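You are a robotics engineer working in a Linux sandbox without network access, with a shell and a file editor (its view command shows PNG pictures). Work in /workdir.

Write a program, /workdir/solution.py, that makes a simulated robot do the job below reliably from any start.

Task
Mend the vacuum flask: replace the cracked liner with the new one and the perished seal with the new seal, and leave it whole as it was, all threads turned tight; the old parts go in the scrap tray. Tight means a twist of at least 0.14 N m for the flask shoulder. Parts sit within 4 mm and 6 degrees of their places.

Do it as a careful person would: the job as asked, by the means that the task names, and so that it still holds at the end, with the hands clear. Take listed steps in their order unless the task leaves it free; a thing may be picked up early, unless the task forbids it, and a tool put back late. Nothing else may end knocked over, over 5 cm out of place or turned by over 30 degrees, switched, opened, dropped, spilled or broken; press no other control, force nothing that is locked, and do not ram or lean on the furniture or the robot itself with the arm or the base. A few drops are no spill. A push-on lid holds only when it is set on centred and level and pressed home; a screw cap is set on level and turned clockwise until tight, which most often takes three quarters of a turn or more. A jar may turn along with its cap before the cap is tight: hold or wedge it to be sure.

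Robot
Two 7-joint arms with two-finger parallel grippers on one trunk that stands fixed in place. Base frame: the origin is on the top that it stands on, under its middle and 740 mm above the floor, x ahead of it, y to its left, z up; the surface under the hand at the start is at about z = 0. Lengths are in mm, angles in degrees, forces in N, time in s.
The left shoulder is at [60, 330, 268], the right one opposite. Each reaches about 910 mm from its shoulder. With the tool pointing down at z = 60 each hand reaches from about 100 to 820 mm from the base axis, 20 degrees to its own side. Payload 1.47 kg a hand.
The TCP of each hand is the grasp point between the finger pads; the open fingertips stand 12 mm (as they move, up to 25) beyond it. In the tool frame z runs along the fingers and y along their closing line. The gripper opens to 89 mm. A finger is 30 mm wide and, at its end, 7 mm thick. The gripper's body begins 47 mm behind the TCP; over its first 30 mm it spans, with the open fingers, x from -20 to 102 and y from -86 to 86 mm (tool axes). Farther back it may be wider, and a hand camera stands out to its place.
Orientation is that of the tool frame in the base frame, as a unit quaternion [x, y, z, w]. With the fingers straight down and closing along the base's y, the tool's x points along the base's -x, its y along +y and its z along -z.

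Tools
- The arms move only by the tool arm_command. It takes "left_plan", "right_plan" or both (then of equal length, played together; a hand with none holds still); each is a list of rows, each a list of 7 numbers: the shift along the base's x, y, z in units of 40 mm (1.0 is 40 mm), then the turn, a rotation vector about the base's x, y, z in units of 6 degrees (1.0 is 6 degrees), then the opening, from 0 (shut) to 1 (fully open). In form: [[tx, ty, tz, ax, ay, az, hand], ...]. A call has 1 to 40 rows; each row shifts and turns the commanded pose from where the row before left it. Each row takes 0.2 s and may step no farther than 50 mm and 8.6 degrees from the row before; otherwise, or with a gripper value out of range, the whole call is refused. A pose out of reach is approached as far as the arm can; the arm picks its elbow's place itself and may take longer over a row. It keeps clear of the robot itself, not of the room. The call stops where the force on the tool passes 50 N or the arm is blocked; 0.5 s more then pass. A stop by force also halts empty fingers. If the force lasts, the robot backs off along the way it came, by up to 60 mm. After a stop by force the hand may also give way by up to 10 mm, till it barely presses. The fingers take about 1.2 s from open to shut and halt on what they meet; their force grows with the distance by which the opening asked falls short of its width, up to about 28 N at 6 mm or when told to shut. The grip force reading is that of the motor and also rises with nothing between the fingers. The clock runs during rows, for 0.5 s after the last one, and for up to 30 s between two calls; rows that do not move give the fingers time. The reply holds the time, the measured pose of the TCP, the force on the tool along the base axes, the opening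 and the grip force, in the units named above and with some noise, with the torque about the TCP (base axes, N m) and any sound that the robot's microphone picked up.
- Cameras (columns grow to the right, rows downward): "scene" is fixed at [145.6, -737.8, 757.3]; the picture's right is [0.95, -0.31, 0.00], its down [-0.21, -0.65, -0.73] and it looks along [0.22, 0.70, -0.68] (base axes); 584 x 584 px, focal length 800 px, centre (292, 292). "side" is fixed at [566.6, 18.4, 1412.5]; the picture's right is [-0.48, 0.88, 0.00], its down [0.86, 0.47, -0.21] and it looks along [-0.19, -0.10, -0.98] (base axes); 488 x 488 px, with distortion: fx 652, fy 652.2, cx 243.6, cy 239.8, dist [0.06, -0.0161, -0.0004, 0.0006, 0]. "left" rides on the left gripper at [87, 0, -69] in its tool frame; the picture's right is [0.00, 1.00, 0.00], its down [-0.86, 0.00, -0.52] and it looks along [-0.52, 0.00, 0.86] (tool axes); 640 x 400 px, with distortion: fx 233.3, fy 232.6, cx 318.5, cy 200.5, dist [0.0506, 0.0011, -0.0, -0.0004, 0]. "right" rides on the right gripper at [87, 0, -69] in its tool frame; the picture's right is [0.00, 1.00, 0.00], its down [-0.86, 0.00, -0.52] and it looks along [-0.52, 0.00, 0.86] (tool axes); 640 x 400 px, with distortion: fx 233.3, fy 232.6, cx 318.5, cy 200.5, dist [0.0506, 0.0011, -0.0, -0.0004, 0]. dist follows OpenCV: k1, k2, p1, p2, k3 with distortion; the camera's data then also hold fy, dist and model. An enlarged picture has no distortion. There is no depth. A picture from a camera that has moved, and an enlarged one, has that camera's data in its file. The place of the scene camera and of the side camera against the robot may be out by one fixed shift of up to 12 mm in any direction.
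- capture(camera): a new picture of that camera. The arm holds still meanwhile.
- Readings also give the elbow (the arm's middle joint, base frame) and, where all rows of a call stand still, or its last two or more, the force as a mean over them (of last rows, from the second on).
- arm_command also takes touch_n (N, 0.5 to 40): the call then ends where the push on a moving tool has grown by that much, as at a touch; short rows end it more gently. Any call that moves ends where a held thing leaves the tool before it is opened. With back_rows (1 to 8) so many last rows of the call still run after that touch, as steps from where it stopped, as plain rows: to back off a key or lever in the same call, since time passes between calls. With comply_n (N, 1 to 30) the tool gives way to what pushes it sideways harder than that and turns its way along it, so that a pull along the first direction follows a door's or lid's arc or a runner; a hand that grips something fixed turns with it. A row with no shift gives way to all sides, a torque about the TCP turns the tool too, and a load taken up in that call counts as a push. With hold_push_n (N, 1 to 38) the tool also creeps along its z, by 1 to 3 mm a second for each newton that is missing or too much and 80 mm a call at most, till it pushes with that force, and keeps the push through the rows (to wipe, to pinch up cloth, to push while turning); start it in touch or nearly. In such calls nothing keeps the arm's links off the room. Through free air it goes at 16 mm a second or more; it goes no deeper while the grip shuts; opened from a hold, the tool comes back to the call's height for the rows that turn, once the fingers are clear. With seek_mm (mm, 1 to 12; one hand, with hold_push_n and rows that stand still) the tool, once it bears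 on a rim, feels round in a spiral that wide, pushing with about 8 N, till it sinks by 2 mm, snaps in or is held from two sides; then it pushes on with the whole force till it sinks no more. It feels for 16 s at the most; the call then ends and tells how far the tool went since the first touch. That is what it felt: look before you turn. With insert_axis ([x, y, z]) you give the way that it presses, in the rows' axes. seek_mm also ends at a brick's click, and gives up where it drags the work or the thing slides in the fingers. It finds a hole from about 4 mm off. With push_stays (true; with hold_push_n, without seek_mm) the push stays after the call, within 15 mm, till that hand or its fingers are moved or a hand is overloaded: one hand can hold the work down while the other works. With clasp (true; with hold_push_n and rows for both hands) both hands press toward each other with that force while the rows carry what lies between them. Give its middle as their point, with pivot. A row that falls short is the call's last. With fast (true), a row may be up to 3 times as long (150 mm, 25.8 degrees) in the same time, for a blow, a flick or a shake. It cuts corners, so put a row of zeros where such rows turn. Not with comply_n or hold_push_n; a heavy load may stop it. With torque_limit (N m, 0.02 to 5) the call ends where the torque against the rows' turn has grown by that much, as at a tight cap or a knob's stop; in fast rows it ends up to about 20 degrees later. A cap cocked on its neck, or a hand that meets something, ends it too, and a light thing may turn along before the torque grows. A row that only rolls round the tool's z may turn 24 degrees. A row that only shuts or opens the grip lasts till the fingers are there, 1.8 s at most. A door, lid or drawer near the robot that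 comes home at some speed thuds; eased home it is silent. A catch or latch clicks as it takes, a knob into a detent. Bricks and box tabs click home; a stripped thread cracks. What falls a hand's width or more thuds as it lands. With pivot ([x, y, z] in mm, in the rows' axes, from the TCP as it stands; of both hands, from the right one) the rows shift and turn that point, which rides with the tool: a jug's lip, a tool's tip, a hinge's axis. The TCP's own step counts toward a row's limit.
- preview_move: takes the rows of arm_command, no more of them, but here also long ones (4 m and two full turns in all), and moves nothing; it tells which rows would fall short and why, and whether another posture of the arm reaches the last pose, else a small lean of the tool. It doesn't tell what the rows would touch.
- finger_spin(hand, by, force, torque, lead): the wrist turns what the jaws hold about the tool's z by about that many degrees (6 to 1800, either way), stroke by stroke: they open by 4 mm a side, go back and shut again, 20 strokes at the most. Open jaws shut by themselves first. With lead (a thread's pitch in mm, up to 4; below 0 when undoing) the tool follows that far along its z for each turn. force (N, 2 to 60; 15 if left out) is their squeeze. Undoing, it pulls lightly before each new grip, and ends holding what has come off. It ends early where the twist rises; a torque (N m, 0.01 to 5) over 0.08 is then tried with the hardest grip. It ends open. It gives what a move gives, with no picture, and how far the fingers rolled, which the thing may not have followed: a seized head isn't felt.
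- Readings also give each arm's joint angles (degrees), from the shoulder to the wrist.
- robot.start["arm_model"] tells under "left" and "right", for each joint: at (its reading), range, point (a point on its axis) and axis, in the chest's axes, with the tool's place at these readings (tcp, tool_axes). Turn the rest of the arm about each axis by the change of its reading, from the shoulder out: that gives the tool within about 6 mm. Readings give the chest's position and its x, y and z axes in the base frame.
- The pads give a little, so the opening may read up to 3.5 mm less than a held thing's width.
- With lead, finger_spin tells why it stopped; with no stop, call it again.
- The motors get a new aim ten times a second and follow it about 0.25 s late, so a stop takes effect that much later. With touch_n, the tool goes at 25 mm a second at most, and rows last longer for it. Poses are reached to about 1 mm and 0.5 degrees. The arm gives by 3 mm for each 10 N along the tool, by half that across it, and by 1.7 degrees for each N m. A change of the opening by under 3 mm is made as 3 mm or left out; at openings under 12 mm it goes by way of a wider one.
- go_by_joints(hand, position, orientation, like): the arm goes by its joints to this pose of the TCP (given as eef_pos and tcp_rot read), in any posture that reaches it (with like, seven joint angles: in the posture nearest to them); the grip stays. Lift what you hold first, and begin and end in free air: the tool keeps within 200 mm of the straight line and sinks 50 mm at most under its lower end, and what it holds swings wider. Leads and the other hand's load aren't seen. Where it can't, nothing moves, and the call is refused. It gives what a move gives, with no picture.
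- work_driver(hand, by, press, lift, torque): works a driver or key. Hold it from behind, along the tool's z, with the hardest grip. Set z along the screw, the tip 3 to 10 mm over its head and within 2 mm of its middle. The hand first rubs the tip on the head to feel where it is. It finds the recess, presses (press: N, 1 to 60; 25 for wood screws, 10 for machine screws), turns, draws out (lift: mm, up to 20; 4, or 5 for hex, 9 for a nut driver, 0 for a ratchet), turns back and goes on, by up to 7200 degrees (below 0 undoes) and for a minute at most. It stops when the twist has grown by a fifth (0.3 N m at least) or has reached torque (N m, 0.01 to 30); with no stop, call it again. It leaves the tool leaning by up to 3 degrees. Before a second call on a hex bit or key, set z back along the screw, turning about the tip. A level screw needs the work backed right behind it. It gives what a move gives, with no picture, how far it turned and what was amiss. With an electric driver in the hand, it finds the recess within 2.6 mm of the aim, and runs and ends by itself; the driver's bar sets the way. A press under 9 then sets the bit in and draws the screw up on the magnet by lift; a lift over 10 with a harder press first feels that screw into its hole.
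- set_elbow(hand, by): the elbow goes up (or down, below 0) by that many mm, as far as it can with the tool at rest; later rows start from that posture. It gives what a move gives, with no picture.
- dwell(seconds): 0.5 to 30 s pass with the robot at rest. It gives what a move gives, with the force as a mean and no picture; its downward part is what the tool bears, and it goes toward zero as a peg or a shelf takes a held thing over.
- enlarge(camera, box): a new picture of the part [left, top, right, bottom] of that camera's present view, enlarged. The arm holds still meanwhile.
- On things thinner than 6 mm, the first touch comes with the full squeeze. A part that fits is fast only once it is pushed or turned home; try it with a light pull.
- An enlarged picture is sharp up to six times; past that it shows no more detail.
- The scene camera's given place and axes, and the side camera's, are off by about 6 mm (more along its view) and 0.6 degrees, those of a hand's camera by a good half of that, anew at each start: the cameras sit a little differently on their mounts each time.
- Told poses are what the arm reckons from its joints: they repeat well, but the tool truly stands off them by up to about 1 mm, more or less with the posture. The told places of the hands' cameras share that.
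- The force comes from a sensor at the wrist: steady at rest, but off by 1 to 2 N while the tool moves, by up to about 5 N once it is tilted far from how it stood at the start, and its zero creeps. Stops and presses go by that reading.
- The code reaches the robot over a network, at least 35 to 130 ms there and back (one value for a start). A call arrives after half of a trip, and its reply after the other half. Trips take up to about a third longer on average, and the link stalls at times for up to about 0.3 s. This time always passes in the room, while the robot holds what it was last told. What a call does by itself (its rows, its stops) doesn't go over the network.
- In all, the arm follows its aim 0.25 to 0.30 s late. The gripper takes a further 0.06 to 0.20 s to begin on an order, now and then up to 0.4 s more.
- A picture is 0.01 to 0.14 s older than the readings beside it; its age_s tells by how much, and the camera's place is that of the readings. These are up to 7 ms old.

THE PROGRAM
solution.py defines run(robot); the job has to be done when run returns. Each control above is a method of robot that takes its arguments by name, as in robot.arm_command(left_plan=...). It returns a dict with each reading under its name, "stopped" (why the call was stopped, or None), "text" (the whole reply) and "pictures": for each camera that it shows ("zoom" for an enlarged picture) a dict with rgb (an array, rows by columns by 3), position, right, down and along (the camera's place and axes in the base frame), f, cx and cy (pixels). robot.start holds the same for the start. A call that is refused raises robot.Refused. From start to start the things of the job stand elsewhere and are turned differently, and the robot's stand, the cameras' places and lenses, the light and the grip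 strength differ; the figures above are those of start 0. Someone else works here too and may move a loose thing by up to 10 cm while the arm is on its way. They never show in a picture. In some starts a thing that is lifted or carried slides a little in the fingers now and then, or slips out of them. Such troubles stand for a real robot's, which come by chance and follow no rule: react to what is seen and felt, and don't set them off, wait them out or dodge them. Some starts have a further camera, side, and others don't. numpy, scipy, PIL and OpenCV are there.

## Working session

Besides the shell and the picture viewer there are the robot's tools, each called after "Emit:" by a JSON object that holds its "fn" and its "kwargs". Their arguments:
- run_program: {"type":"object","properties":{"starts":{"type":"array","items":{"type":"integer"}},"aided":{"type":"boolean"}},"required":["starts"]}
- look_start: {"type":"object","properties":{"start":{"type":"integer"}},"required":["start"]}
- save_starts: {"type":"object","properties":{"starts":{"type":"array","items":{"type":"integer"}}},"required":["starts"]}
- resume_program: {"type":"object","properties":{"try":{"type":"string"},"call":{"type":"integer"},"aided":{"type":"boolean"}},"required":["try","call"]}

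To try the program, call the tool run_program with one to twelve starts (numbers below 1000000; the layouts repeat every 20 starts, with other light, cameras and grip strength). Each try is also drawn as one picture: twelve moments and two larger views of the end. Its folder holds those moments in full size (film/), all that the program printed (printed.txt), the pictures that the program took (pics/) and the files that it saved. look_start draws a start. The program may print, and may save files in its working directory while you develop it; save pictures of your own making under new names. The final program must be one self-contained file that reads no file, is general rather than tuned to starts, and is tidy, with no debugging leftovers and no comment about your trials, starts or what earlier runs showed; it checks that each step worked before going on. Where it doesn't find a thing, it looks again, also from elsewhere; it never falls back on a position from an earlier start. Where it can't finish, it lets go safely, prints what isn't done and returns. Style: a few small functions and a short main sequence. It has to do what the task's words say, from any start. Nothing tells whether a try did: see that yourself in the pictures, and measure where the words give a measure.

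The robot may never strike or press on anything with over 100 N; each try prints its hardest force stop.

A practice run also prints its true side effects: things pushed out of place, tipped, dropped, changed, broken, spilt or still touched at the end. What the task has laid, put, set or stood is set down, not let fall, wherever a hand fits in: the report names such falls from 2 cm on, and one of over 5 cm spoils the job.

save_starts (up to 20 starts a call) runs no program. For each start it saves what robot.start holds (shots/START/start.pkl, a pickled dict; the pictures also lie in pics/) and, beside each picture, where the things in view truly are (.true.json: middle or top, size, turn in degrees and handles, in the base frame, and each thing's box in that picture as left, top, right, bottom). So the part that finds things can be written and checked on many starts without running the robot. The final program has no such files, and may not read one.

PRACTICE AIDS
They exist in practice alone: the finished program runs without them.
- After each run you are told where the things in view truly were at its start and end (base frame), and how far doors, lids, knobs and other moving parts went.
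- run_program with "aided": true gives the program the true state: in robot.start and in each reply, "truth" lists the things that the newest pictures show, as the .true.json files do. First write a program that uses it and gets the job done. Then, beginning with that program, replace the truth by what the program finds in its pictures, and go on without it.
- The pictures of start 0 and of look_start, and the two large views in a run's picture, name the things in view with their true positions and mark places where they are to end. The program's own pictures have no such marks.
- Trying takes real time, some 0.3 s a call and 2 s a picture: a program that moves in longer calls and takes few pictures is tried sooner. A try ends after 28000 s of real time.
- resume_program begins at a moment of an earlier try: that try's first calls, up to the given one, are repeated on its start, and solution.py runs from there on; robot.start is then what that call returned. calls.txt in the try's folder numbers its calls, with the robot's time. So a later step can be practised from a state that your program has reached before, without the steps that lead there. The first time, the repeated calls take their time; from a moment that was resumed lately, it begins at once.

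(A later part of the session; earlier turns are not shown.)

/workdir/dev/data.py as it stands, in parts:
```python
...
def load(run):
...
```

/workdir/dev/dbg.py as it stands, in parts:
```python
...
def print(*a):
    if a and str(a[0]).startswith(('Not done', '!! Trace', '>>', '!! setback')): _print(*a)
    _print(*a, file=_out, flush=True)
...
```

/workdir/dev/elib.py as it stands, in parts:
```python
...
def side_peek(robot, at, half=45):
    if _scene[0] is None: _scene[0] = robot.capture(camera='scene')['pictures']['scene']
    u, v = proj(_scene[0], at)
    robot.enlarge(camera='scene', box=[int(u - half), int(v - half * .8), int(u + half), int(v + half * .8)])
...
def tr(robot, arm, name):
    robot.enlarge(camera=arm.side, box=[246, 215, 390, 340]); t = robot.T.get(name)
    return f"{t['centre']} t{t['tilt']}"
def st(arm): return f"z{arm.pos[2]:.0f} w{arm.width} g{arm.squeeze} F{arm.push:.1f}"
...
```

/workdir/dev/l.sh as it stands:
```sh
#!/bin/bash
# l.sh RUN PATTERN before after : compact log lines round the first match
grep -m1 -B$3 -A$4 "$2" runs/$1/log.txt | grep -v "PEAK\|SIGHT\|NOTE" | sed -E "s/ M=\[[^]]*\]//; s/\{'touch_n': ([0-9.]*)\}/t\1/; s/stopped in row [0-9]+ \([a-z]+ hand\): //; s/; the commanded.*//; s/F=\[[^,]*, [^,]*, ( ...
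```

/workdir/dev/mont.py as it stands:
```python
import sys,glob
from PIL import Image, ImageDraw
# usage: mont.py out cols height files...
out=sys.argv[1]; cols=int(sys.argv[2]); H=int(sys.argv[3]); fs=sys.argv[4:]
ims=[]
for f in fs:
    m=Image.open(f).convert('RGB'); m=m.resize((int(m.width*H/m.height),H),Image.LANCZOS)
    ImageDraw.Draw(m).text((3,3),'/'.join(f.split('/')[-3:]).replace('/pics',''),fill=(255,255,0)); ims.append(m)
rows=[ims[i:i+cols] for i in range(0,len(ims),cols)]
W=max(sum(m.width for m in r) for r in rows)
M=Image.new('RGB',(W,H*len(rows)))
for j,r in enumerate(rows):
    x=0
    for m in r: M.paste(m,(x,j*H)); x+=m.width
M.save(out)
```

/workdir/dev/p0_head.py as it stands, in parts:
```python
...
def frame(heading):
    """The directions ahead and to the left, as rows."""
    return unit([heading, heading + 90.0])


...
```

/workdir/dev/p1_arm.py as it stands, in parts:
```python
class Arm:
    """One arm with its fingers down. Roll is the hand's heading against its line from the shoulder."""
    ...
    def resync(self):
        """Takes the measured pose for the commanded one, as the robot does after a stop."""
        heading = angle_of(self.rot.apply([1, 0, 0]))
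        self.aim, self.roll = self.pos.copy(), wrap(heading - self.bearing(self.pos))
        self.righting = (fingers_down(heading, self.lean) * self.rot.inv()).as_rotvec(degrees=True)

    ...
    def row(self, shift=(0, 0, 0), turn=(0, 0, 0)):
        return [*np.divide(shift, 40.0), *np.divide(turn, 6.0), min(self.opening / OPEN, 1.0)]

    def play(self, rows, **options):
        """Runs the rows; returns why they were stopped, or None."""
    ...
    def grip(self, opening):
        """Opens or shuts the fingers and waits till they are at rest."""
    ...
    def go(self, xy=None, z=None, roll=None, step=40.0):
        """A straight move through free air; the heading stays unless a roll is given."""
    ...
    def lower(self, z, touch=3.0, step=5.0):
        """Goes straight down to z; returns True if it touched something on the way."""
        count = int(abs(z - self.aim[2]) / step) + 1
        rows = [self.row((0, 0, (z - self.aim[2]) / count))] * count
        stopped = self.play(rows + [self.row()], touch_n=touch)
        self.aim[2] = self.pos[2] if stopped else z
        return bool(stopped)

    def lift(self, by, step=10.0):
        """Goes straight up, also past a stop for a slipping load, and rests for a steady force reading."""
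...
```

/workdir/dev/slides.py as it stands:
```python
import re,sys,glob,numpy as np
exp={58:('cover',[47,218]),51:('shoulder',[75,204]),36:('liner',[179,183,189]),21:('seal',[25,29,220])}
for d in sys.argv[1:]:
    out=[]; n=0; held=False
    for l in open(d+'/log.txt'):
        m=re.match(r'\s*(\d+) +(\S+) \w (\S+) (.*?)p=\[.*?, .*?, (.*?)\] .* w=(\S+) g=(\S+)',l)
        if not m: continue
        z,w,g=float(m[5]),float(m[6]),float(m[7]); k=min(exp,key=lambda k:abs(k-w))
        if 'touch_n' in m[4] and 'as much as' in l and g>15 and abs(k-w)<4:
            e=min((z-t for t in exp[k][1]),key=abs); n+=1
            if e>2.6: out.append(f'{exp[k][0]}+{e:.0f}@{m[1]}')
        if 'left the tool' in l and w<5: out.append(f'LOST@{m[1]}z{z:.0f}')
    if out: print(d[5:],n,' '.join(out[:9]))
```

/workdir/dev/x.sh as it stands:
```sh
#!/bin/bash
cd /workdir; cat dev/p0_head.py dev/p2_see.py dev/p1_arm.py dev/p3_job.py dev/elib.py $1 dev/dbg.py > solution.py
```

```bash
cd /workdir && cut -c1-230 runs/054_start12/log.txt | sed -E 's/ j=\[[^]]*\]//' | grep -v "^ *T " | head -40; W=150 dev/l.sh 053_start15 "PRESS flask cover" 12 0;  W=150 dev/l.sh 053_start1 "PRESS flask cover" 12 0
```

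```text
   1  794.9 r 4  p=[366.3, -51.3, 262.2] h=40 F=[0.9, 0.2, -0.6] M=[-0.01, 0.13, 0.02] w=58.4 g=21.0
      NOTE ['hardest press of base, trunk or arm so far: 97 N', 'stops so far: 2']
   2  796.0 r 2  p=[366.4, -51.4, 262.4] h=40 F=[1.1, 0.0, -0.3] M=[0.02, 0.16, 0.01] w=58.4 g=20.6
      NOTE ['hardest press of base, trunk or arm so far: 97 N', 'stops so far: 2']
   3  797.4 r 8 {'touch_n': 2.5} p=[366.1, -51.2, 253.7] h=40 F=[1.3, 0.3, -0.4] M=[-0.03, 0.19, 0.02] w=58.4 g=20.1 STOP stopped in row 4 (right hand): the force on the tool changed by as much as wa
      NOTE ['hardest press of base, trunk or arm so far: 97 N', 'stops so far: 2']
   4  798.8 r 4 {'hold_push_n': 4} p=[366.1, -51.7, 248.1] h=40 F=[0.55, 0.36, -0.1] M=[0.01, 0.16, 0.01] w=58.4 g=21.0
      NOTE ['hardest press of base, trunk or arm so far: 97 N', 'stops so far: 2']
>> [0, 0] True 253.7 M [-10.   0.   0.] z248 w58.4 g21.0 F-0.1
   5  817.9 r 3 {'hold_push_n': 8, 'seek_mm': 4} p=[367.0, -50.4, 216.9] h=42 F=[0.25, -0.55, 6.73] M=[-0.04, 0.29, 0.03] w=58.4 g=19.8
      NOTE ['the right tool went since the first touch: [0.1, 0.0, -0.8]', 'hardest press of base, trunk or arm so far: 97 N', 'stops so far: 2']
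   6 r enlarge :
>>    [  0.4   1.  216.9] z217 w58.4 g19.8 F6.7 None [367.0, -51.0, 207.0] t0 [367.0, -78.0, 68.0]
   7  819.4 r 4  p=[365.8, -50.5, 257.4] h=41 F=[1.4, 0.1, -0.3] M=[0.01, 0.21, 0.01] w=58.4 g=19.7
      NOTE ['hardest press of base, trunk or arm so far: 97 N', 'stops so far: 2']
   8  820.8 r 4  p=[365.8, -50.5, 257.3] h=41 F=[1.43, 0.05, -0.42] M=[0.01, 0.23, 0.01] w=58.4 g=20.4
      NOTE ['hardest press of base, trunk or arm so far: 97 N', 'stops so far: 2']
   9  821.8 r 2  p=[368.5, -51.6, 259.3] h=41 F=[1.2, 0.2, -0.5] M=[-0.01, 0.17, 0.01] w=58.4 g=20.4
      NOTE ['hardest press of base, trunk or arm so far: 97 N', 'stops so far: 2']
  10  823.3 r 4  p=[368.4, -51.5, 259.4] h=41 F=[1.34, 0.18, -0.46] M=[0.02, 0.18, 0.02] w=58.4 g=20.2
      NOTE ['hardest press of base, trunk or arm so far: 97 N', 'stops so far: 2']
  11  824.5 r 8 {'touch_n': 2.5} p=[368.4, -51.5, 253.4] h=41 F=[1.4, 0.1, -0.3] M=[0.01, 0.21, 0.02] w=58.4 g=20.7 STOP stopped in row 3 (right hand): the force on the tool changed by as much as wa
      NOTE ['hardest press of base, trunk or arm so far: 97 N', 'stops so far: 2']
  12  825.9 r 4 {'hold_push_n': 4} p=[367.9, -51.6, 249.3] h=41 F=[0.58, -0.07, 0.92] M=[0.03, 0.23, 0.02] w=58.4 g=20.1
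      NOTE ['hardest press of base, trunk or arm so far: 97 N', 'stops so far: 2']
>> [2.5, 0] True 253.4 M [10. 50.  0.] z249 w58.4 g20.1 F0.9
  13  845.1 r 3 {'hold_push_n': 8, 'seek_mm': 4} p=[365.7, -52.8, 216.5] h=42 F=[0.16, -0.46, 6.79] M=[-0.2, -0.01, 0.01] w=58.4 g=20.4
      NOTE ['the right tool went since the first touch: [-3.0, -2.0, -1.1]', 'hardest press of base, trunk or arm so far: 97 N', 'stops so far: 2']
  14 r enlarge :
>>    [ -0.9  -1.4 216.5] z216 w58.4 g20.4 F6.8 None [365.0, -53.0, 207.0] t0 [369.0, -79.0, 68.0]
  15  846.6 r 4  p=[363.2, -51.8, 256.5] h=42 F=[2.3, -0.1, -0.4] M=[-0.04, 0.18, 0.01] w=58.4 g=20.9
      NOTE ['hardest press of base, trunk or arm so far: 97 N', 'stops so far: 2']
  16  848.1 r 4  p=[363.0, -51.8, 256.3] h=42 F=[2.17, -0.02, -0.43] M=[-0.03, 0.17, 0.01] w=58.4 g=20.5
      NOTE ['hardest press of base, trunk or arm so far: 97 N', 'stops so far: 2']
!! Trace Traceback (most recent call last):
  File "solution.py", line 1127, in run
    _run(spy)
    ~~~~^^^^^
  File "solution.py", line 1028, in run
    arm.go(z=262); arm.go(xy + off); m0 = robot.last['right_moment']
LOCATED flask shoulder [262.07,-1.17] err [-0.9  0.8] cam [-1.25,1.68,-0.24,0.84]
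356 r 13  p=[262.0,-0.4,312.9] h=60 F-0.3 w=57.6 g=24.6 j=[52,-18,6,121,2,77,-3]
357 r 2  p=[262.2,-0.5,307.8] h=60 F-0.5 w=57.6 g=25.5 j=[52,-18,6,122,2,76,-3]
358 r 18 t2.5 p=[262.2,-1.3,226.2] h=60 F-0.5 w=57.6 g=25.6 j=[51,-16,7,133,2,62,-3]
359 r 10 t2.5 p=[262.3,-1.1,221.6] h=60 F0.4 w=57.6 g=25.5 j=[51,-16,7,134,2,62,-4] STOP the force on the tool changed by as much as was asked
360 r 3  p=[262.3,-1.1,221.5] h=60 F-0.03 w=74.9 g=0.0 j=[51,-15,7,134,2,62,-4]
361 r 5  p=[261.8,-1.0,288.2] h=60 F-0.1 w=74.9 g=0.1 j=[50,-18,7,125,2,73,-4]
362 r 2  p=[261.7,-0.9,288.0] h=60 F0.1 w=74.9 g=0.1 j=[50,-18,7,125,2,73,-4]
363 r 2  p=[262.0,-1.4,300.0] h=60 F-0.3 w=28.4 g=0.0 j=[50,-18,7,124,2,74,-4]
364 r 2  p=[262.0,-1.4,300.1] h=60 F-0.1 w=28.4 g=0.0 j=[50,-18,7,124,2,74,-4]
365 r 2  p=[262.1,-1.1,287.7] h=60 F0.0 w=28.4 g=0.0 j=[50,-18,7,125,2,72,-4]
366 r 14 t6 p=[262.2,-0.8,268.0] h=60 F0.6 w=28.4 g=0.0 j=[50,-18,7,128,2,69,-4] STOP the force on the tool changed by as much as was asked
PRESS flask cover 0.5 0.6
LOCATED flask shoulder [230.98,-57.11] err [-1.   0.9] cam [1.21,-0.4,0.27,0.11]
332 r 13  p=[231.0,-57.1,312.8] h=60 F0.1 w=57.5 g=22.2 j=[56,-31,2,132,1,79,-3]
333 r 2  p=[231.0,-57.1,308.0] h=60 F0.1 w=57.5 g=21.9 j=[56,-31,2,132,1,78,-3]
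334 r 18 t2.5 p=[231.4,-57.5,226.7] h=60 F0.1 w=57.5 g=21.3 j=[55,-29,2,144,1,65,-4]
335 r 10 t2.5 p=[231.8,-57.3,218.0] h=60 F1.0 w=57.5 g=21.9 j=[55,-29,2,146,1,63,-4] STOP the force on the tool changed by as much as was asked
336 r 3  p=[231.8,-57.3,217.9] h=60 F0.73 w=74.8 g=0.0 j=[55,-29,2,146,1,63,-4]
337 r 5  p=[230.3,-57.5,288.3] h=60 F0.4 w=74.8 g=0.0 j=[55,-31,3,136,2,75,-4]
338 r 2  p=[230.3,-57.6,288.0] h=60 F0.5 w=74.8 g=0.0 j=[55,-31,3,136,2,75,-4]
339 r 2  p=[231.0,-56.8,299.8] h=60 F0.3 w=28.3 g=0.1 j=[54,-31,3,134,2,77,-4]
340 r 2  p=[231.0,-56.8,299.9] h=60 F0.3 w=28.3 g=0.1 j=[54,-31,3,134,2,77,-4]
341 r 2  p=[231.0,-57.0,288.0] h=60 F0.3 w=28.3 g=0.1 j=[54,-31,3,136,2,75,-4]
342 r 14 t6 p=[231.3,-56.8,268.0] h=60 F0.8 w=28.3 g=0.1 j=[54,-31,3,139,2,72,-4] STOP the force on the tool changed by as much as was asked
PRESS flask cover 0.5 0.8
```

```bash
cd /workdir && for r in runs/053_*; do echo $r $(grep -h "UNSCREW" $r/log.txt | cut -c4-30 | tr '\n' '|') $(grep -h "T flask body" $r/log.txt | sed -E 's/.*yaw ([-0-9.]*).*/\1/' | tr '\n' ' '); done; W=150 dev/l.sh 053_start1 "UNSCREW" 26 3
```

```text
runs/053_start0 UNSCREW 741.7823553050932 s| -68.0 -49.0 SIGHT flask body [352.85, -131.38] SIGHT flask body [352.89, -130.71] -55.0
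runs/053_start1 UNSCREW 751.1659226049758 s| -86.0 -62.0 SIGHT flask body [230.87, -60.98] SIGHT flask body [230.92, -60.23] -67.0
runs/053_start10 UNSCREW 754.9318951439293 s| -48.0 -19.0 SIGHT flask body [297.87, 98.58] SIGHT flask body [298.65, 98.86] -33.0
runs/053_start11 UNSCREW 738.8361485990507 s| -94.0 -82.0 SIGHT flask body [389.05, -198.1] SIGHT flask body [389.72, -198.64] -99.0
runs/053_start12 UNSCREW 748.123826019485 st| -110.0 -88.0 SIGHT flask body [359.82, -55.26] SIGHT flask body [361.84, -54.61] -92.0
runs/053_start14 UNSCREW 743.3456988821906 s| -39.0 -23.0 SIGHT flask body [374.73, -117.02] SIGHT flask body [374.67, -116.19] -30.0
runs/053_start15 UNSCREW 743.1103341702523 s| -65.0 -46.0 SIGHT flask body [261.4, -6.37] SIGHT flask body [261.44, -8.52] -53.0
runs/053_start18 UNSCREW 741.1436024578007 s| -89.0 -73.0 SIGHT flask body [361.58, -78.56] SIGHT flask body [360.95, -77.44]
runs/053_start19 UNSCREW 736.5002005448243 s| -85.0 -68.0 SIGHT flask body [375.81, -82.29] SIGHT flask body [375.75, -81.72] -82.0
runs/053_start2 UNSCREW 743.010381229595 st| -130.0 -115.0 SIGHT flask body [202.36, 69.18] SIGHT flask body [201.84, 69.55]
runs/053_start4 UNSCREW 742.1395635502597 s| -149.0 -131.0 SIGHT flask body [305.11, 109.54] SIGHT flask body [306.1, 109.85] -149.0
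runs/053_start8 UNSCREW 743.4274444221132 s| -145.0 -125.0 SIGHT flask body [378.8, 19.08] SIGHT flask body [379.3, 18.92] -136.0
LOCATED flask shoulder [230.41,-63.66] err [-0.6  1.3] cam [1.09,-0.44,0.44,-0.19]
41 r 13  p=[230.2,-62.8,300.1] h=60 F0.4 w=74.8 g=0.1 j=[73,-33,-12,134,-6,78,4]
42 r 3  p=[230.6,-63.9,265.8] h=60 F0.1 w=74.8 g=0.0 j=[72,-32,-12,140,-7,73,4]
43 r 15 t3.0 p=[230.6,-63.4,197.4] h=60 F0.2 w=74.8 g=0.0 j=[71,-29,-12,149,-7,60,3]
44 r 3  p=[230.6,-63.4,197.4] h=60 F0.21 w=62.8 g=0.0 j=[71,-29,-12,149,-7,60,3]
45 r 2  p=[230.6,-63.4,197.4] h=60 F0.2 w=62.8 g=0.1 j=[71,-29,-12,149,-7,60,3]
46 r 17  p=[230.8,-63.7,198.2] h=-73 F0.2 w=62.8 g=0.0 j=[46,-29,10,149,6,60,125]
47 r 3  p=[230.9,-63.7,198.2] h=-73 F0.39 w=50.8 g=22.2 j=[46,-29,10,149,6,60,125]
48 r 9 {'hold_push_n': 28} p=[233.5,-60.6,193.8] h=-57 F28.4 w=50.4 g=21.7 j=[48,-28,8,149,5,59,110]
49 r 20 {'hold_push_n': 16,'torque_limit': 0.08} p=[233.7,-58.3,196.6] h=-173 F17.0 w=50.4 g=21.4 j=[88,-32,-29,148,-17,60,-115]
50 r 8 {'hold_push_n': 1} p=[231.0,-63.4,196.0] h=-173 F3.36 w=50.4 g=21.0 j=[88,-32,-28,148,-17,62,-115]
51 r 3  p=[231.0,-63.4,195.9] h=-173 F0.11 w=62.8 g=0.1 j=[88,-32,-28,148,-17,62,-115]
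52 r 2  p=[230.6,-63.6,200.1] h=-173 F0.1 w=62.8 g=0.0 j=[88,-33,-28,148,-17,63,-115]
53 r 32  p=[230.3,-63.5,200.8] h=-73 F0.0 w=62.8 g=0.0 j=[36,-31,20,148,11,61,120]
54 r 3  p=[229.9,-63.5,200.5] h=-73 F0.36 w=51.7 g=21.9 j=[36,-31,20,148,11,61,120]
55 r 21 {'hold_push_n': 16,'torque_limit': 0.08} p=[232.5,-62.0,197.9] h=-173 F14.6 w=51.7 g=22.1 j=[80,-30,-22,148,-12,61,-119]
56 r 8 {'hold_push_n': 1} p=[230.1,-63.4,198.1] h=-173 F2.77 w=51.7 g=21.3 j=[80,-31,-21,149,-12,61,-119]
57 r 3  p=[230.2,-63.4,198.0] h=-173 F0.24 w=62.8 g=0.1 j=[81,-31,-21,149,-12,61,-119]
58 r 2  p=[230.2,-63.5,202.2] h=-173 F0.1 w=62.8 g=0.1 j=[81,-31,-21,148,-12,62,-119]
59 r 32  p=[230.7,-63.5,202.9] h=-73 F0.0 w=62.8 g=0.0 j=[28,-32,27,148,16,63,116]
60 r 3  p=[230.3,-63.4,202.1] h=-73 F0.13 w=50.8 g=21.7 j=[28,-32,27,148,16,63,116]
61 r 21 {'hold_push_n': 16,'torque_limit': 0.08} p=[232.0,-61.0,202.8] h=159 F1.0 w=50.8 g=21.2 j=[69,-29,-11,148,-6,61,-96] STOP the torque grew by t
62 r 8 {'hold_push_n': 1} p=[232.1,-61.0,202.8] h=159 F1.08 w=50.8 g=21.7 j=[69,-29,-11,148,-6,61,-96]
63 r 6  p=[232.1,-60.3,210.8] h=159 F-0.71 w=50.8 g=21.9 j=[69,-29,-11,147,-6,62,-96]
UNSCREW 751.1659226049758 the torque grew by the amount asked
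64 r 3  p=[232.1,-60.4,210.8] h=159 F-0.77 w=50.8 g=21.2 j=[69,-29,-11,147,-6,62,-96]
65 r 7  p=[232.1,-60.9,226.1] h=159 F-0.53 w=50.8 g=21.1 j=[69,-30,-11,145,-6,65,-96]
```

```bash
cd /workdir && W=120 dev/l.sh 053_start2 "LAY" 8 32; W=130 dev/l.sh 053_start18 "held thing left" 16 22
```

```text
294 r 2  p=[201.7,70.6,223.2] h=70 F0.3 w=21.2 g=24.1 j=[29,-11,40,127,8,62,-6]
295 r 3  p=[201.7,70.5,223.1] h=70 F0.35 w=21.2 g=23.8 j=[29,-11,40,127,8,62,-6]
296 r 3  p=[200.8,71.3,223.0] h=70 F0.17 w=21.2 g=23.6 j=[29,-11,40,127,8,62,-6]
297 r 3  p=[201.4,70.5,222.7] h=70 F-0.2 w=21.2 g=23.1 j=[29,-11,40,127,8,62,-6]
LAY [-0.24,-0.1] [0.03,0.1] 222.7
298 r 3  p=[201.3,70.5,222.7] h=70 F0.22 w=40.8 g=1.1 j=[29,-11,40,127,8,62,-6]
299 r 9 t5 p=[201.5,70.8,198.8] h=70 F0.7 w=40.8 g=0.2 j=[29,-9,40,129,7,58,-5]
300 r 2 t5 p=[201.6,70.9,198.9] h=70 F0.29 w=40.8 g=0.7 j=[29,-9,40,129,7,57,-5]
301 r 3  p=[201.6,70.9,198.8] h=70 F0.22 w=44.9 g=0.0 j=[29,-9,40,129,7,57,-5]
302 r 3  p=[201.6,70.9,198.8] h=70 F0.23 w=59.7 g=0.0 j=[29,-9,40,129,7,57,-5]
303 r 4  p=[201.3,70.7,243.3] h=70 F0.6 w=59.7 g=0.1 j=[29,-12,39,124,8,65,-6]
304 r 4  p=[201.1,70.7,300.1] h=70 F0.4 w=59.7 g=0.2 j=[29,-14,37,116,9,75,-7]
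305 r 11  p=[279.5,25.2,299.9] h=150 F0.0 w=59.7 g=0.2 j=[34,-13,21,118,5,75,-96]
306 r enlarge locate:new seal
T new seal [201.0,72.0,201.0] yaw -119.0 tilt 180 [195.0,207.0]
307 r 22  p=[117.8,102.7,299.7] h=-20 F0.3 w=59.7 g=0.0 j=[16,-18,59,114,15,76,90]
308 r set_elbow {'by': 300} p=[117.8,102.6,299.7] h=-20 F0.2 w=59.7 g=0.0 j=[26,-14,51,114,11,75,93]
309 r enlarge locate:new seal
LOCATED new seal [202.64,70.28] err [ 1.6 -1.7] cam [-4.09,1.52,-0.23,0.02]
CANT 0.47 30.0
310 r 2  p=[117.6,102.7,299.8] h=-20 F0.3 w=59.7 g=0.0 j=[26,-14,51,114,11,75,93]
311 r 12  p=[202.7,70.1,299.3] h=70 F0.2 w=27.5 g=0.0 j=[34,-13,33,116,7,74,-6]
266 r 12  p=[414.0,-320.2,299.6] h=-50 F-0.1 w=66.5 g=0.1 j=[-1,-24,2,129,1,76,50]
267 r 10  p=[413.8,-320.3,42.2] h=-50 F0.2 w=66.5 g=0.0 j=[-2,0,3,153,0,26,51]
268 r capture straddle:new seal
THERE new seal 1.0 0.74
269 r 5 t3.0 p=[413.8,-320.3,25.6] h=-50 F0.2 w=66.5 g=0.1 j=[-1,4,3,153,0,23,51]
270 r 3  p=[413.8,-320.2,26.4] h=-50 F1.47 w=20.4 g=22.5 j=[-1,4,3,153,0,23,51]
271 r 3  p=[413.8,-320.2,26.4] h=-50 F2.14 w=20.4 g=22.5 j=[-1,4,3,153,0,23,51]
272 r 7  p=[413.4,-319.9,40.9] h=-50 F-0.01 w=20.4 g=22.4 j=[-1,1,3,153,0,26,51]
273 r 12  p=[413.6,-320.8,300.8] h=-50 F-0.1 w=20.4 g=23.1 j=[-2,-24,2,129,1,76,50]
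274 r 12  p=[379.1,-154.0,300.2] h=11 F0.4 w=0.0 g=15.7 j=[17,-23,10,127,4,76,14] STOP the held thing left the tool
!! setback fit_the_seal the right hand was held up on its way (the held thing left the tool
275 r 1  p=[379.2,-154.0,300.2] h=11 F0.08 w=0.0 g=15.9 j=[17,-23,10,127,4,75,14]
276 r 3  p=[379.1,-154.0,300.1] h=11 F0.07 w=16.1 g=0.1 j=[17,-23,10,127,4,75,14]
277 r 3  p=[379.1,-154.0,300.1] h=11 F0.0 w=16.1 g=0.2 j=[17,-23,10,127,4,75,14]
278 r 5  p=[339.8,-200.3,430.3] h=25 F-0.1 w=16.1 g=0.0 j=[19,-29,4,110,2,98,-3]
279 r go_by_joints  p=[339.9,-200.2,430.0] h=25 F-0.1 w=16.1 g=0.0 j=[23,-29,1,110,1,98,-1]
280 r 13  p=[407.0,-154.6,300.0] h=120 F0.0 w=16.1 g=0.1 j=[42,-18,-14,123,-4,75,-89]
281 r enlarge locate:new liner
T new seal [25.0,-545.0,21.0] yaw -123.0 tilt 90 [-10.0,52.0]
282 r 23  p=[317.2,1.7,300.2] h=-60 F-0.1 w=16.1 g=0.0 j=[27,-12,23,117,5,75,108]
283 r enlarge locate:new liner
```

```bash
cd /workdir && grep -n "T new seal" runs/053_start2/log.txt | head; grep -A48 "STEP fit_the_seal" runs/053_start2/log.txt | grep -c .; n=$(grep -n "T new seal" runs/053_start2/log.txt | sed -n 2p | cut -d: -f1); sed -n "$((n-40)),$((n+1))p" runs/053_start2/log.txt | grep -v "PEAK\|SIGHT\|NOTE" | sed -E "s/ M=\[[^]]*\]//; s/ j=\[[^]]*\]//; s/\{'touch_n': ([0-9.]*)\}/t\1/; s/^ +//" | cut -c1-130; python3 dev/slides.py runs/053_* runs/048_*
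```

```text
4:      T new seal [323.0, 84.0, 6.0] yaw 155.0 tilt 0 [0.0, 12.0]
460:   SIGHT new seal [325.22, 82.1] [0.0, 0.0]
465:   SIGHT new seal [325.18, 81.8] [0.0, 0.0]
523:      T new seal [386.0, -458.0, 6.0] yaw 35.0 tilt 180 [0.0, 12.0]
525:   SIGHT new seal [386.16, -460.03] [0.0, 0.0]
532:   SIGHT new seal [385.93, -459.91] [0.0, 0.0]
599:      T new seal [201.0, 72.0, 201.0] yaw -119.0 tilt 180 [195.0, 207.0]
601:   SIGHT new seal [202.63, 70.17] [0.41, 0.3]
608:   SIGHT new seal [202.64, 70.38] [0.4, 0.17]
637:   SIGHT new seal [202.75, 70.07] [0.45, 0.22]
49
222  456.1 r 22  p=[118.8, 101.2, 299.3] h=-20 F=[-0.3, -0.3, -0.1] w=52.0 g=0.0
223 r enlarge locate:new liner
LOCATED new liner [201.87, 69.31] err [ 0.9 -1.7] cam [-4.09, 1.52, -0.27, 0.11]
224  461.5 r 23  p=[202.1, 68.1, 299.9] h=160 F=[-0.4, -0.9, 0.4] w=58.0 g=0.1
225  462.9 r 4  p=[201.9, 68.2, 224.0] h=160 F=[-0.2, -0.6, 0.2] w=57.6 g=0.0
226  464.7 r 6 t3.0 p=[202.0, 68.8, 200.5] h=160 F=[-0.1, -0.7, -0.2] w=57.6 g=0.0
227  466.8 r 3  p=[202.0, 68.9, 200.6] h=160 F=[-0.1, -0.63, -0.01] w=35.2 g=18.6
228 r enlarge :new liner
229  468.5 r 3  p=[202.0, 68.9, 200.5] h=160 F=[-0.13, -0.68, -0.09] w=58.0 g=0.0
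230 r enlarge :new liner
GAUGE new liner 160 -1.1 [0.29, 1.42]
231  470.3 r 5  p=[202.0, 68.9, 299.4] h=160 F=[-0.4, -0.3, -0.3] w=58.0 g=0.0
232  473.3 r 12  p=[202.0, 69.7, 299.5] h=70 F=[-0.3, -0.8, 0.1] w=58.0 g=0.1
233  474.7 r 4  p=[201.9, 70.3, 224.8] h=70 F=[-0.4, -0.6, 0.3] w=58.0 g=0.1
234  476.5 r 6 t3.0 p=[202.2, 70.4, 200.9] h=70 F=[0.2, -0.7, 0.0] w=58.0 g=0.0
235  478.7 r 3  p=[202.2, 70.5, 200.9] h=70 F=[0.06, -0.66, 0.18] w=35.2 g=19.2
236 r enlarge :new liner
237  480.6 r 3  p=[202.2, 70.5, 200.9] h=70 F=[0.14, -0.69, 0.07] w=58.0 g=0.1
238 r enlarge :new liner
GAUGE new liner 70 0.95 [-0.78, 0.35]
239  482.4 r 5  p=[201.8, 70.2, 300.5] h=70 F=[-0.3, -0.9, 0.0] w=58.0 g=0.0
240  485.0 r 10  p=[394.5, 20.8, 299.7] h=140 F=[-0.4, -0.7, 0.4] w=58.0 g=0.2
241 r enlarge locate:new seal
242  490.4 r 23  p=[258.1, 142.0, 300.2] h=-40 F=[-0.5, -0.5, 0.4] w=58.0 g=0.1
053_start0 21 seal+4@107 shoulder+4@352 cover+36@412 cover+36@443 cover+36@474 cover+36@505 cover+37@536 cover+37@567
053_start1 8 seal+4@108 shoulder+5@276
053_start10 10 seal+3@113 liner+5@177 cover+37@399
053_start11 8 seal+3@106
053_start12 25 shoulder+5@331 cover+36@386 cover+38@416 cover+38@446 cover+37@476 cover+38@506 cover+37@536 cover+37@566 cover+38@596
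053_start14 12 seal+4@130 cover+37@453
053_start15 10 shoulder+5@270 cover+36@328 cover+4@359
053_start18 7 LOST@274z300
053_start19 13 liner+5@242 cover+46@416 cover+19@421
053_start4 9 seal+4@137 shoulder+3@326
053_start8 22 seal+4@107 shoulder+20@264 cover+36@326 cover+36@358 cover+36@389 cover+36@420 cover+36@451 cover+37@482 cover+36@513
048_start0 17 seal+3@104 shoulder+21@299
048_start1 6 seal+3@107
048_start10 5 seal+6@106
048_start13 9 seal+3@108 shoulder+3@332
048_start2 10 seal+3@108 shoulder+21@269 shoulder+22@365
048_start3 11 seal+3@105 shoulder+22@341 shoulder+17@449
048_start4 7 seal+5@106
048_start5 12 seal+4@118 liner+5@178 shoulder+23@367 shoulder+6@464
048_start7 7 seal+4@124 shoulder+21@245
048_start9 7 seal+4@109
```

```bash
cd /workdir && sed -n "466,524p" runs/053_start2/log.txt | grep -v "PEAK\|SIGHT\|NOTE" | sed -E "s/ M=\[[^]]*\]//; s/ j=\[[^]]*\]//; s/\{'touch_n': ([0-9.]*)\}/t\1/; s/^ +//; s/F=\[[^,]*, [^,]*, ([^]]*)\]/F\1/" | cut -c1-110; python3 - <<'E'
import sys; sys.path.insert(0,'/workdir/dev')
from data import *
for l in load('/workdir/runs/053_start2'):
    if 240<l['n']<290 and 'seal' in l['tag']: print(l['n'],l['tag'],l['file'][-14:])
E
```

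```text
LOCATED new seal [325.2, 81.95] err [ 2.2 -2. ] cam [-4.09, 1.51, -0.24, 0.07]
244  493.1 r 10  p=[341.3, -200.3, 300.5] h=25 F0.2 w=58.0 g=0.1
245  494.2 r set_elbow {'by': 300} p=[340.6, -199.9, 300.3] h=25 F0.1 w=58.0 g=0.0
246  496.2 r 7  p=[341.1, -200.0, 300.0] h=25 F0.28 w=58.0 g=0.0
247  498.9 r 10  p=[325.5, 82.2, 300.5] h=-50 F0.0 w=66.0 g=0.1
248  501.4 r 10  p=[325.5, 81.6, 41.4] h=-50 F0.5 w=66.0 g=0.0
249 r capture straddle:new seal
THERE new seal 1.0 0.73
250  503.0 r 4 t3.0 p=[326.3, 82.1, 29.2] h=-50 F0.2 w=66.0 g=0.0
251  505.0 r 3  p=[326.3, 81.7, 30.4] h=-50 F2.85 w=21.2 g=24.4
252  507.0 r 7  p=[325.3, 81.5, 44.0] h=-50 F0.34 w=21.2 g=23.7
253  507.8 r 1  p=[325.3, 81.4, 44.0] h=-50 F0.33 w=21.2 g=23.8
254  510.8 r 12  p=[325.5, 81.4, 300.5] h=-50 F0.2 w=21.2 g=23.7
255  514.8 r 15  p=[385.2, -464.2, 300.3] h=-110 F0.3 w=21.2 g=24.0
256  515.8 r set_elbow {'by': 300} p=[386.1, -464.1, 300.4] h=-110 F0.2 w=21.2 g=23.6
257  518.4 r 10  p=[385.3, -464.3, 49.8] h=-110 F0.5 w=21.2 g=23.6
258  520.0 r 5 t2.5 p=[384.9, -464.3, 33.5] h=-110 F0.5 w=21.2 g=24.0
259  521.3 r 10 t1.5 p=[384.8, -464.2, 30.3] h=-110 F0.8 w=21.2 g=23.4 STOP stopped in row 4 (right hand): the
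260  523.6 r 3  p=[384.8, -462.4, 32.0] h=-110 F5.23 w=63.2 g=2.3
261  524.9 r 3  p=[384.7, -462.9, 31.6] h=-110 F5.6 w=63.2 g=2.5
262  526.6 r 3  p=[384.3, -465.0, 60.0] h=-110 F14.0 w=62.4 g=4.8
263  528.0 r 4  p=[384.5, -465.1, 56.5] h=-110 F6.25 w=60.4 g=0.0
264  529.6 r 3  p=[384.4, -465.2, 56.5] h=-110 F0.99 w=76.3 g=0.0
265  532.4 r 11  p=[384.6, -465.2, 299.7] h=-110 F0.3 w=76.3 g=0.1
266  536.6 r 18  p=[341.3, -199.6, 299.5] h=25 F0.3 w=76.3 g=0.0
267  538.6 r 7  p=[340.6, -200.1, 299.3] h=25 F0.19 w=76.3 g=0.0
268  539.6 r 2  p=[341.4, -199.3, 300.1] h=25 F0.0 w=76.3 g=0.1
269  542.4 r 10  p=[338.0, -542.8, 300.3] h=60 F0.0 w=76.3 g=0.1
270  544.1 r set_elbow {'by': 300} p=[338.7, -542.6, 299.5] h=60 F0.3 w=76.3 g=0.2
271 r enlarge locate:new seal
T new seal [386.0, -458.0, 6.0] yaw 35.0 tilt 180 [0.0, 12.0]
241 locate:new seal s/280_zoom.png
243 locate:new seal s/282_zoom.png
249 straddle:new seal /289_right.png
271 locate:new seal s/312_zoom.png
274 locate:new seal s/315_zoom.png
277 straddle:new seal /319_right.png
284 straddle:new seal /326_right.png
```

```bash
cd /workdir && cat > dev/e15.py <<'E'


def run(robot):
    arm = Arm(robot, 'right'); arm.opening = 0; arm.lean = 24; arm.resync(); N = 'new seal'
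    def look():
        side_peek(robot, [385, -464, 20], 50); print('>>', st(arm), tr(robot, arm, N))
    look()
    arm.opening = 60; arm.play([arm.row()] * 3); look()
    arm.play([arm.row()] * 3); look()
    arm.play([arm.row((0, 0, 14))] * 2 + [arm.row()]); look()
E
dev/x.sh dev/e15.py
```

```text
(no output)
```

Emit:
{"fn": "resume_program", "kwargs": {"try": "053_start2", "call": 259, "aided": true}}

```text
start 2: the program ran to its end; ended at 527 s after 12 calls; force stops 0; side effects: none; picture: runs/055_start2/film.png
truly, at the start (base frame, mm): flask body middle [181.0, 50.0, 68.0], turned -130.0 degrees; new liner middle [327.0, -299.0, 96.0], turned -99.0 degrees; new seal middle [323.0, 84.0, 6.0], turned 155.0 degrees; flask cover middle [198.0, 70.0, 207.0], turned -130.0 degrees; flask shoulder middle [198.0, 70.0, 166.0], turned -130.0 degrees; scrap tray top [283.0, 250.0, 4.0], turned 90.0 degrees; scrap tray middle [283.0, 250.0, 18.0], turned -90.0 degrees
truly, at the end (base frame, mm): flask body middle [190.0, 48.0, 68.0], turned -115.0 degrees; new liner middle [201.0, 71.0, 103.0], turned -38.0 degrees; new seal middle [360.0, -447.0, 22.0], turned 84.0 degrees; pouring ring middle [490.0, -184.0, 88.0], turned 50.0 degrees; cork stopper middle [489.0, -184.0, 84.0], turned 49.0 degrees; flask cover middle [316.0, -104.0, 36.0], turned -130.0 degrees; flask shoulder middle [490.0, -184.0, 43.0], turned 50.0 degrees; cracked liner middle [244.0, 250.0, 97.0], turned -75.0 degrees; perished seal middle [336.0, 251.0, 10.0], turned -177.0 degrees; scrap tray top [283.0, 250.0, 4.0], turned 90.0 degrees; liner carton middle [327.0, -299.0, 25.0], turned -99.0 degrees; spares carton middle [583.0, -480.0, 60.0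], turned -86.0 degrees
>> z30 w21.2 g23.4 F0.8 [386.0, -461.0, 6.0] t0
>> z32 w63.2 g1.7 F5.3 [384.0, -467.0, 18.0] t38
>> z32 w63.2 g1.9 F5.3 [384.0, -468.0, 18.0] t38
>> z60 w61.5 g3.9 F10.7 [360.0, -447.0, 22.0] t84
```

```bash
cd /workdir && ls runs/055_start2/pics; python3 dev/mont.py /tmp/m.png 4 300 $(ls runs/055_start2/pics/*zoom.png)
```

```text
301_scene.json
301_scene.png
302_zoom.json
302_zoom.png
303_zoom.json
303_zoom.png
305_zoom.json
305_zoom.png
306_zoom.json
306_zoom.png
308_zoom.json
308_zoom.png
309_zoom.json
309_zoom.png
311_zoom.json
311_zoom.png
312_zoom.json
312_zoom.png
```

View /tmp/m.png

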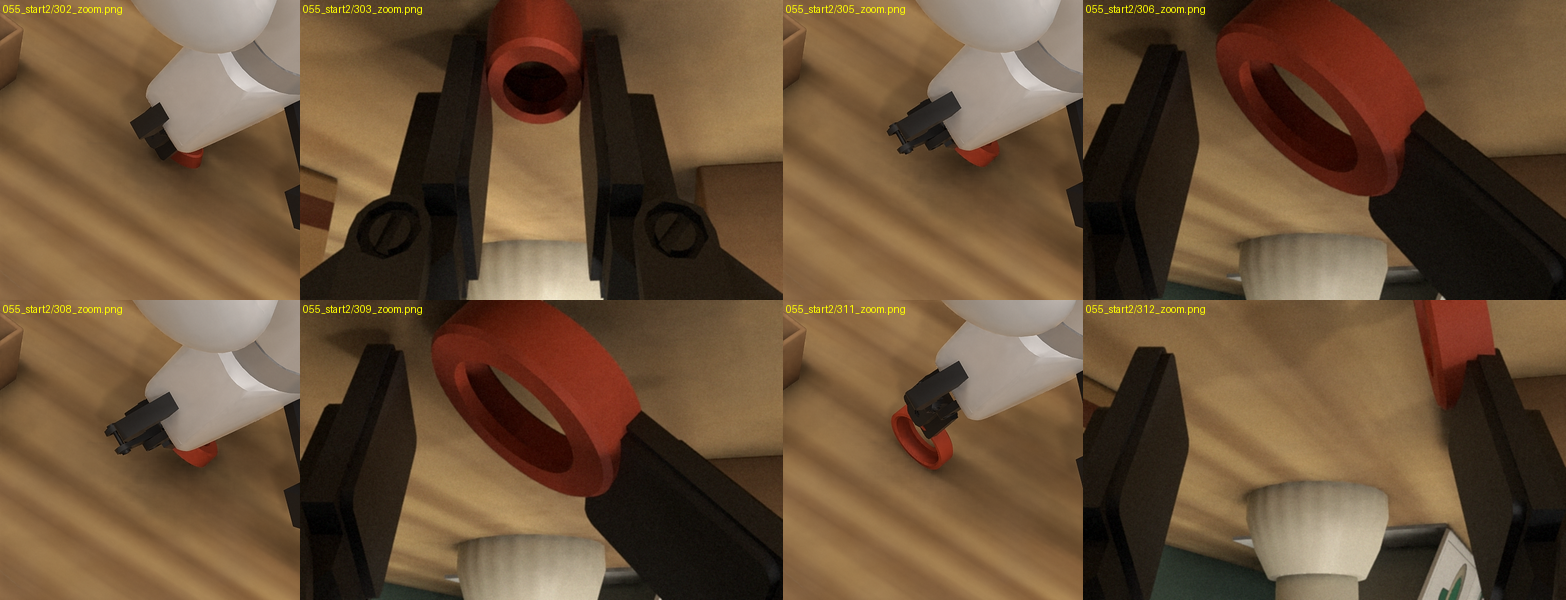

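```bash
cd /workdir; cat > dev/e15.py <<'E'


def run(robot):
    arm = Arm(robot, 'right'); arm.opening = 0; arm.lean = 24; arm.resync(); N = 'new seal'; rng = np.random.default_rng()
    def ramp():
        rows = []
        for o in np.arange(22, 50, 3.5): arm.opening = o; rows += [arm.row()] * 2
        arm.play(rows); arm.grip(60)
    def quick(): arm.grip(60)
    for v in [ramp] * 10 + [quick] * 8:
        v(); a = st(arm); arm.go(z=60); t = tr(robot, arm, N); T = robot.T[N]
        print('>>', v.__name__, a, t)
        if T['tilt'] > 3: return
        xy = np.array(T['centre'][:2]) + rng.uniform(-2.5, 2.5, 2); arm.opening = 66
        arm.go(xy); arm.lower(29); arm.grip(0); arm.lift(15, 5); arm.go(np.array([385, -464.])); arm.lower(33, 2.5); arm.lower(17, 1.5, step=2)
E
dev/x.sh dev/e15.py
```

```text
(no output)
```

Emit:
{"fn": "resume_program", "kwargs": {"try": "053_start2", "call": 259, "aided": true}}

```text
start 2: the program ran to its end; ended at 529 s after 4 calls; force stops 0; side effects: new seal is still touched; picture: runs/056_start2/film.png
truly, at the start (base frame, mm): flask body middle [181.0, 50.0, 68.0], turned -130.0 degrees; new liner middle [327.0, -299.0, 96.0], turned -99.0 degrees; new seal middle [323.0, 84.0, 6.0], turned 155.0 degrees; flask cover middle [198.0, 70.0, 207.0], turned -130.0 degrees; flask shoulder middle [198.0, 70.0, 166.0], turned -130.0 degrees; scrap tray top [283.0, 250.0, 4.0], turned 90.0 degrees; scrap tray middle [283.0, 250.0, 18.0], turned -90.0 degrees
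truly, at the end (base frame, mm): flask body middle [190.0, 48.0, 68.0], turned -115.0 degrees; new liner middle [201.0, 71.0, 103.0], turned -38.0 degrees; new seal middle [370.0, -455.0, 34.0], turned 99.0 degrees; pouring ring middle [490.0, -184.0, 88.0], turned 50.0 degrees; cork stopper middle [489.0, -184.0, 84.0], turned 49.0 degrees; flask cover middle [316.0, -104.0, 36.0], turned -130.0 degrees; flask shoulder middle [490.0, -184.0, 43.0], turned 50.0 degrees; cracked liner middle [244.0, 250.0, 97.0], turned -75.0 degrees; perished seal middle [336.0, 251.0, 10.0], turned -177.0 degrees; scrap tray top [283.0, 250.0, 4.0], turned 90.0 degrees; liner carton middle [327.0, -299.0, 25.0], turned -99.0 degrees; spares carton middle [583.0, -480.0, 60.0], turned -86.0 degrees
>> ramp z31 w60.9 g0.0 F1.3 [370.0, -455.0, 34.0] t18
```

```bash
cd /workdir && cat > dev/e15.py <<'E'


def run(robot):
    arm = Arm(robot, 'right'); arm.opening = 66; arm.lean = 24; arm.resync(); N = 'new seal'; rng = np.random.default_rng()
    arm.go(z=60); tr(robot, arm, N); res = []
    for k in range(40):
        T = robot.T[N]; off = [-6, -3, 0, 3, 6][k // 8]; z = [28, 29][k % 2]
        xy = np.array(T['centre'][:2]) + [off, rng.uniform(-2, 2)] @ frame(arm.heading); arm.opening = 66
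        arm.go(xy); arm.lower(z); arm.grip(0); a = st(arm); arm.lift(15, 5); arm.go(np.array([325, 82.])); b = tr(robot, arm, N); arm.lower(33, 2.5); arm.lower(17, 1.5, step=2)
        c = st(arm); arm.grip(60); d = st(arm); arm.go(z=60); t = tr(robot, arm, N); T = robot.T[N]
        print('>>' if k % 8 < 2 or T['tilt'] > 3 else '', off, z, a, b[-10:], '|', c, '|', d, t)
        if T['tilt'] > 3: return
E
dev/x.sh dev/e15.py
```

```text
(no output)
```

Emit:
{"fn": "resume_program", "kwargs": {"try": "053_start2", "call": 248, "aided": true}}

```text
start 2: the program ran to its end; ended at 879 s after 290 calls; force stops 0; side effects: new seal is still touched; picture: runs/057_start2/film.png
truly, at the start (base frame, mm): flask body middle [181.0, 50.0, 68.0], turned -130.0 degrees; new liner middle [327.0, -299.0, 96.0], turned -99.0 degrees; new seal middle [323.0, 84.0, 6.0], turned 155.0 degrees; flask cover middle [198.0, 70.0, 207.0], turned -130.0 degrees; flask shoulder middle [198.0, 70.0, 166.0], turned -130.0 degrees; scrap tray top [283.0, 250.0, 4.0], turned 90.0 degrees; scrap tray middle [283.0, 250.0, 18.0], turned -90.0 degrees
truly, at the end (base frame, mm): flask body middle [190.0, 48.0, 68.0], turned -115.0 degrees; new liner middle [201.0, 71.0, 103.0], turned -38.0 degrees; new seal middle [341.0, 100.0, 24.0], turned 146.0 degrees; pouring ring middle [490.0, -184.0, 88.0], turned 50.0 degrees; cork stopper middle [489.0, -184.0, 84.0], turned 49.0 degrees; flask cover middle [316.0, -104.0, 36.0], turned -130.0 degrees; flask shoulder middle [490.0, -184.0, 43.0], turned 50.0 degrees; cracked liner middle [244.0, 250.0, 97.0], turned -75.0 degrees; perished seal middle [336.0, 251.0, 10.0], turned -177.0 degrees; scrap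 tray top [283.0, 250.0, 4.0], turned 90.0 degrees; scrap tray middle [283.0, 250.0, 18.0], turned -90.0 degrees; flask leaflet middle [518.0, 139.0, 133.0], turned -91.0 degrees; liner carton middle [327.0, -299.0, 25.0], turned -99.0 degrees
>> -6 28 z29 w20.7 g23.6 F2.4 , 20.0] t0 | z29 w20.7 g23.6 F0.2 | z29 w60.0 g0.2 F0.4 [330.0, 77.0, 6.0] t0
>> -6 29 z31 w21.2 g23.5 F3.0 , 20.0] t0 | z31 w21.2 g24.5 F0.4 | z31 w60.0 g0.0 F0.4 [329.0, 77.0, 6.0] t0
>> -3 28 z29 w21.2 g23.7 F2.9 , 19.0] t0 | z29 w21.2 g24.2 F0.5 | z29 w60.4 g0.0 F0.2 [328.0, 79.0, 6.0] t0
>> -3 29 z31 w21.2 g23.8 F2.4 , 19.0] t0 | z30 w21.2 g23.7 F0.7 | z30 w60.4 g0.0 F0.5 [328.0, 79.0, 6.0] t0
>> 0 28 z29 w20.4 g23.3 F2.3 , 20.0] t0 | z29 w20.4 g23.6 F0.4 | z29 w60.0 g0.0 F0.1 [325.0, 82.0, 6.0] t0
>> 0 29 z30 w20.4 g24.3 F1.5 , 20.0] t0 | z30 w20.4 g23.9 F0.6 | z30 w60.0 g0.0 F0.3 [326.0, 81.0, 6.0] t0
>> 3 28 z29 w20.4 g23.3 F2.7 , 20.0] t0 | z29 w20.4 g23.1 F0.8 | z29 w60.0 g0.1 F0.4 [323.0, 85.0, 6.0] t0
>> 3 29 z30 w20.4 g22.8 F2.9 , 21.0] t1 | z30 w20.4 g22.5 F1.2 | z34 w62.4 g1.2 F4.8 [341.0, 100.0, 24.0] t66
```

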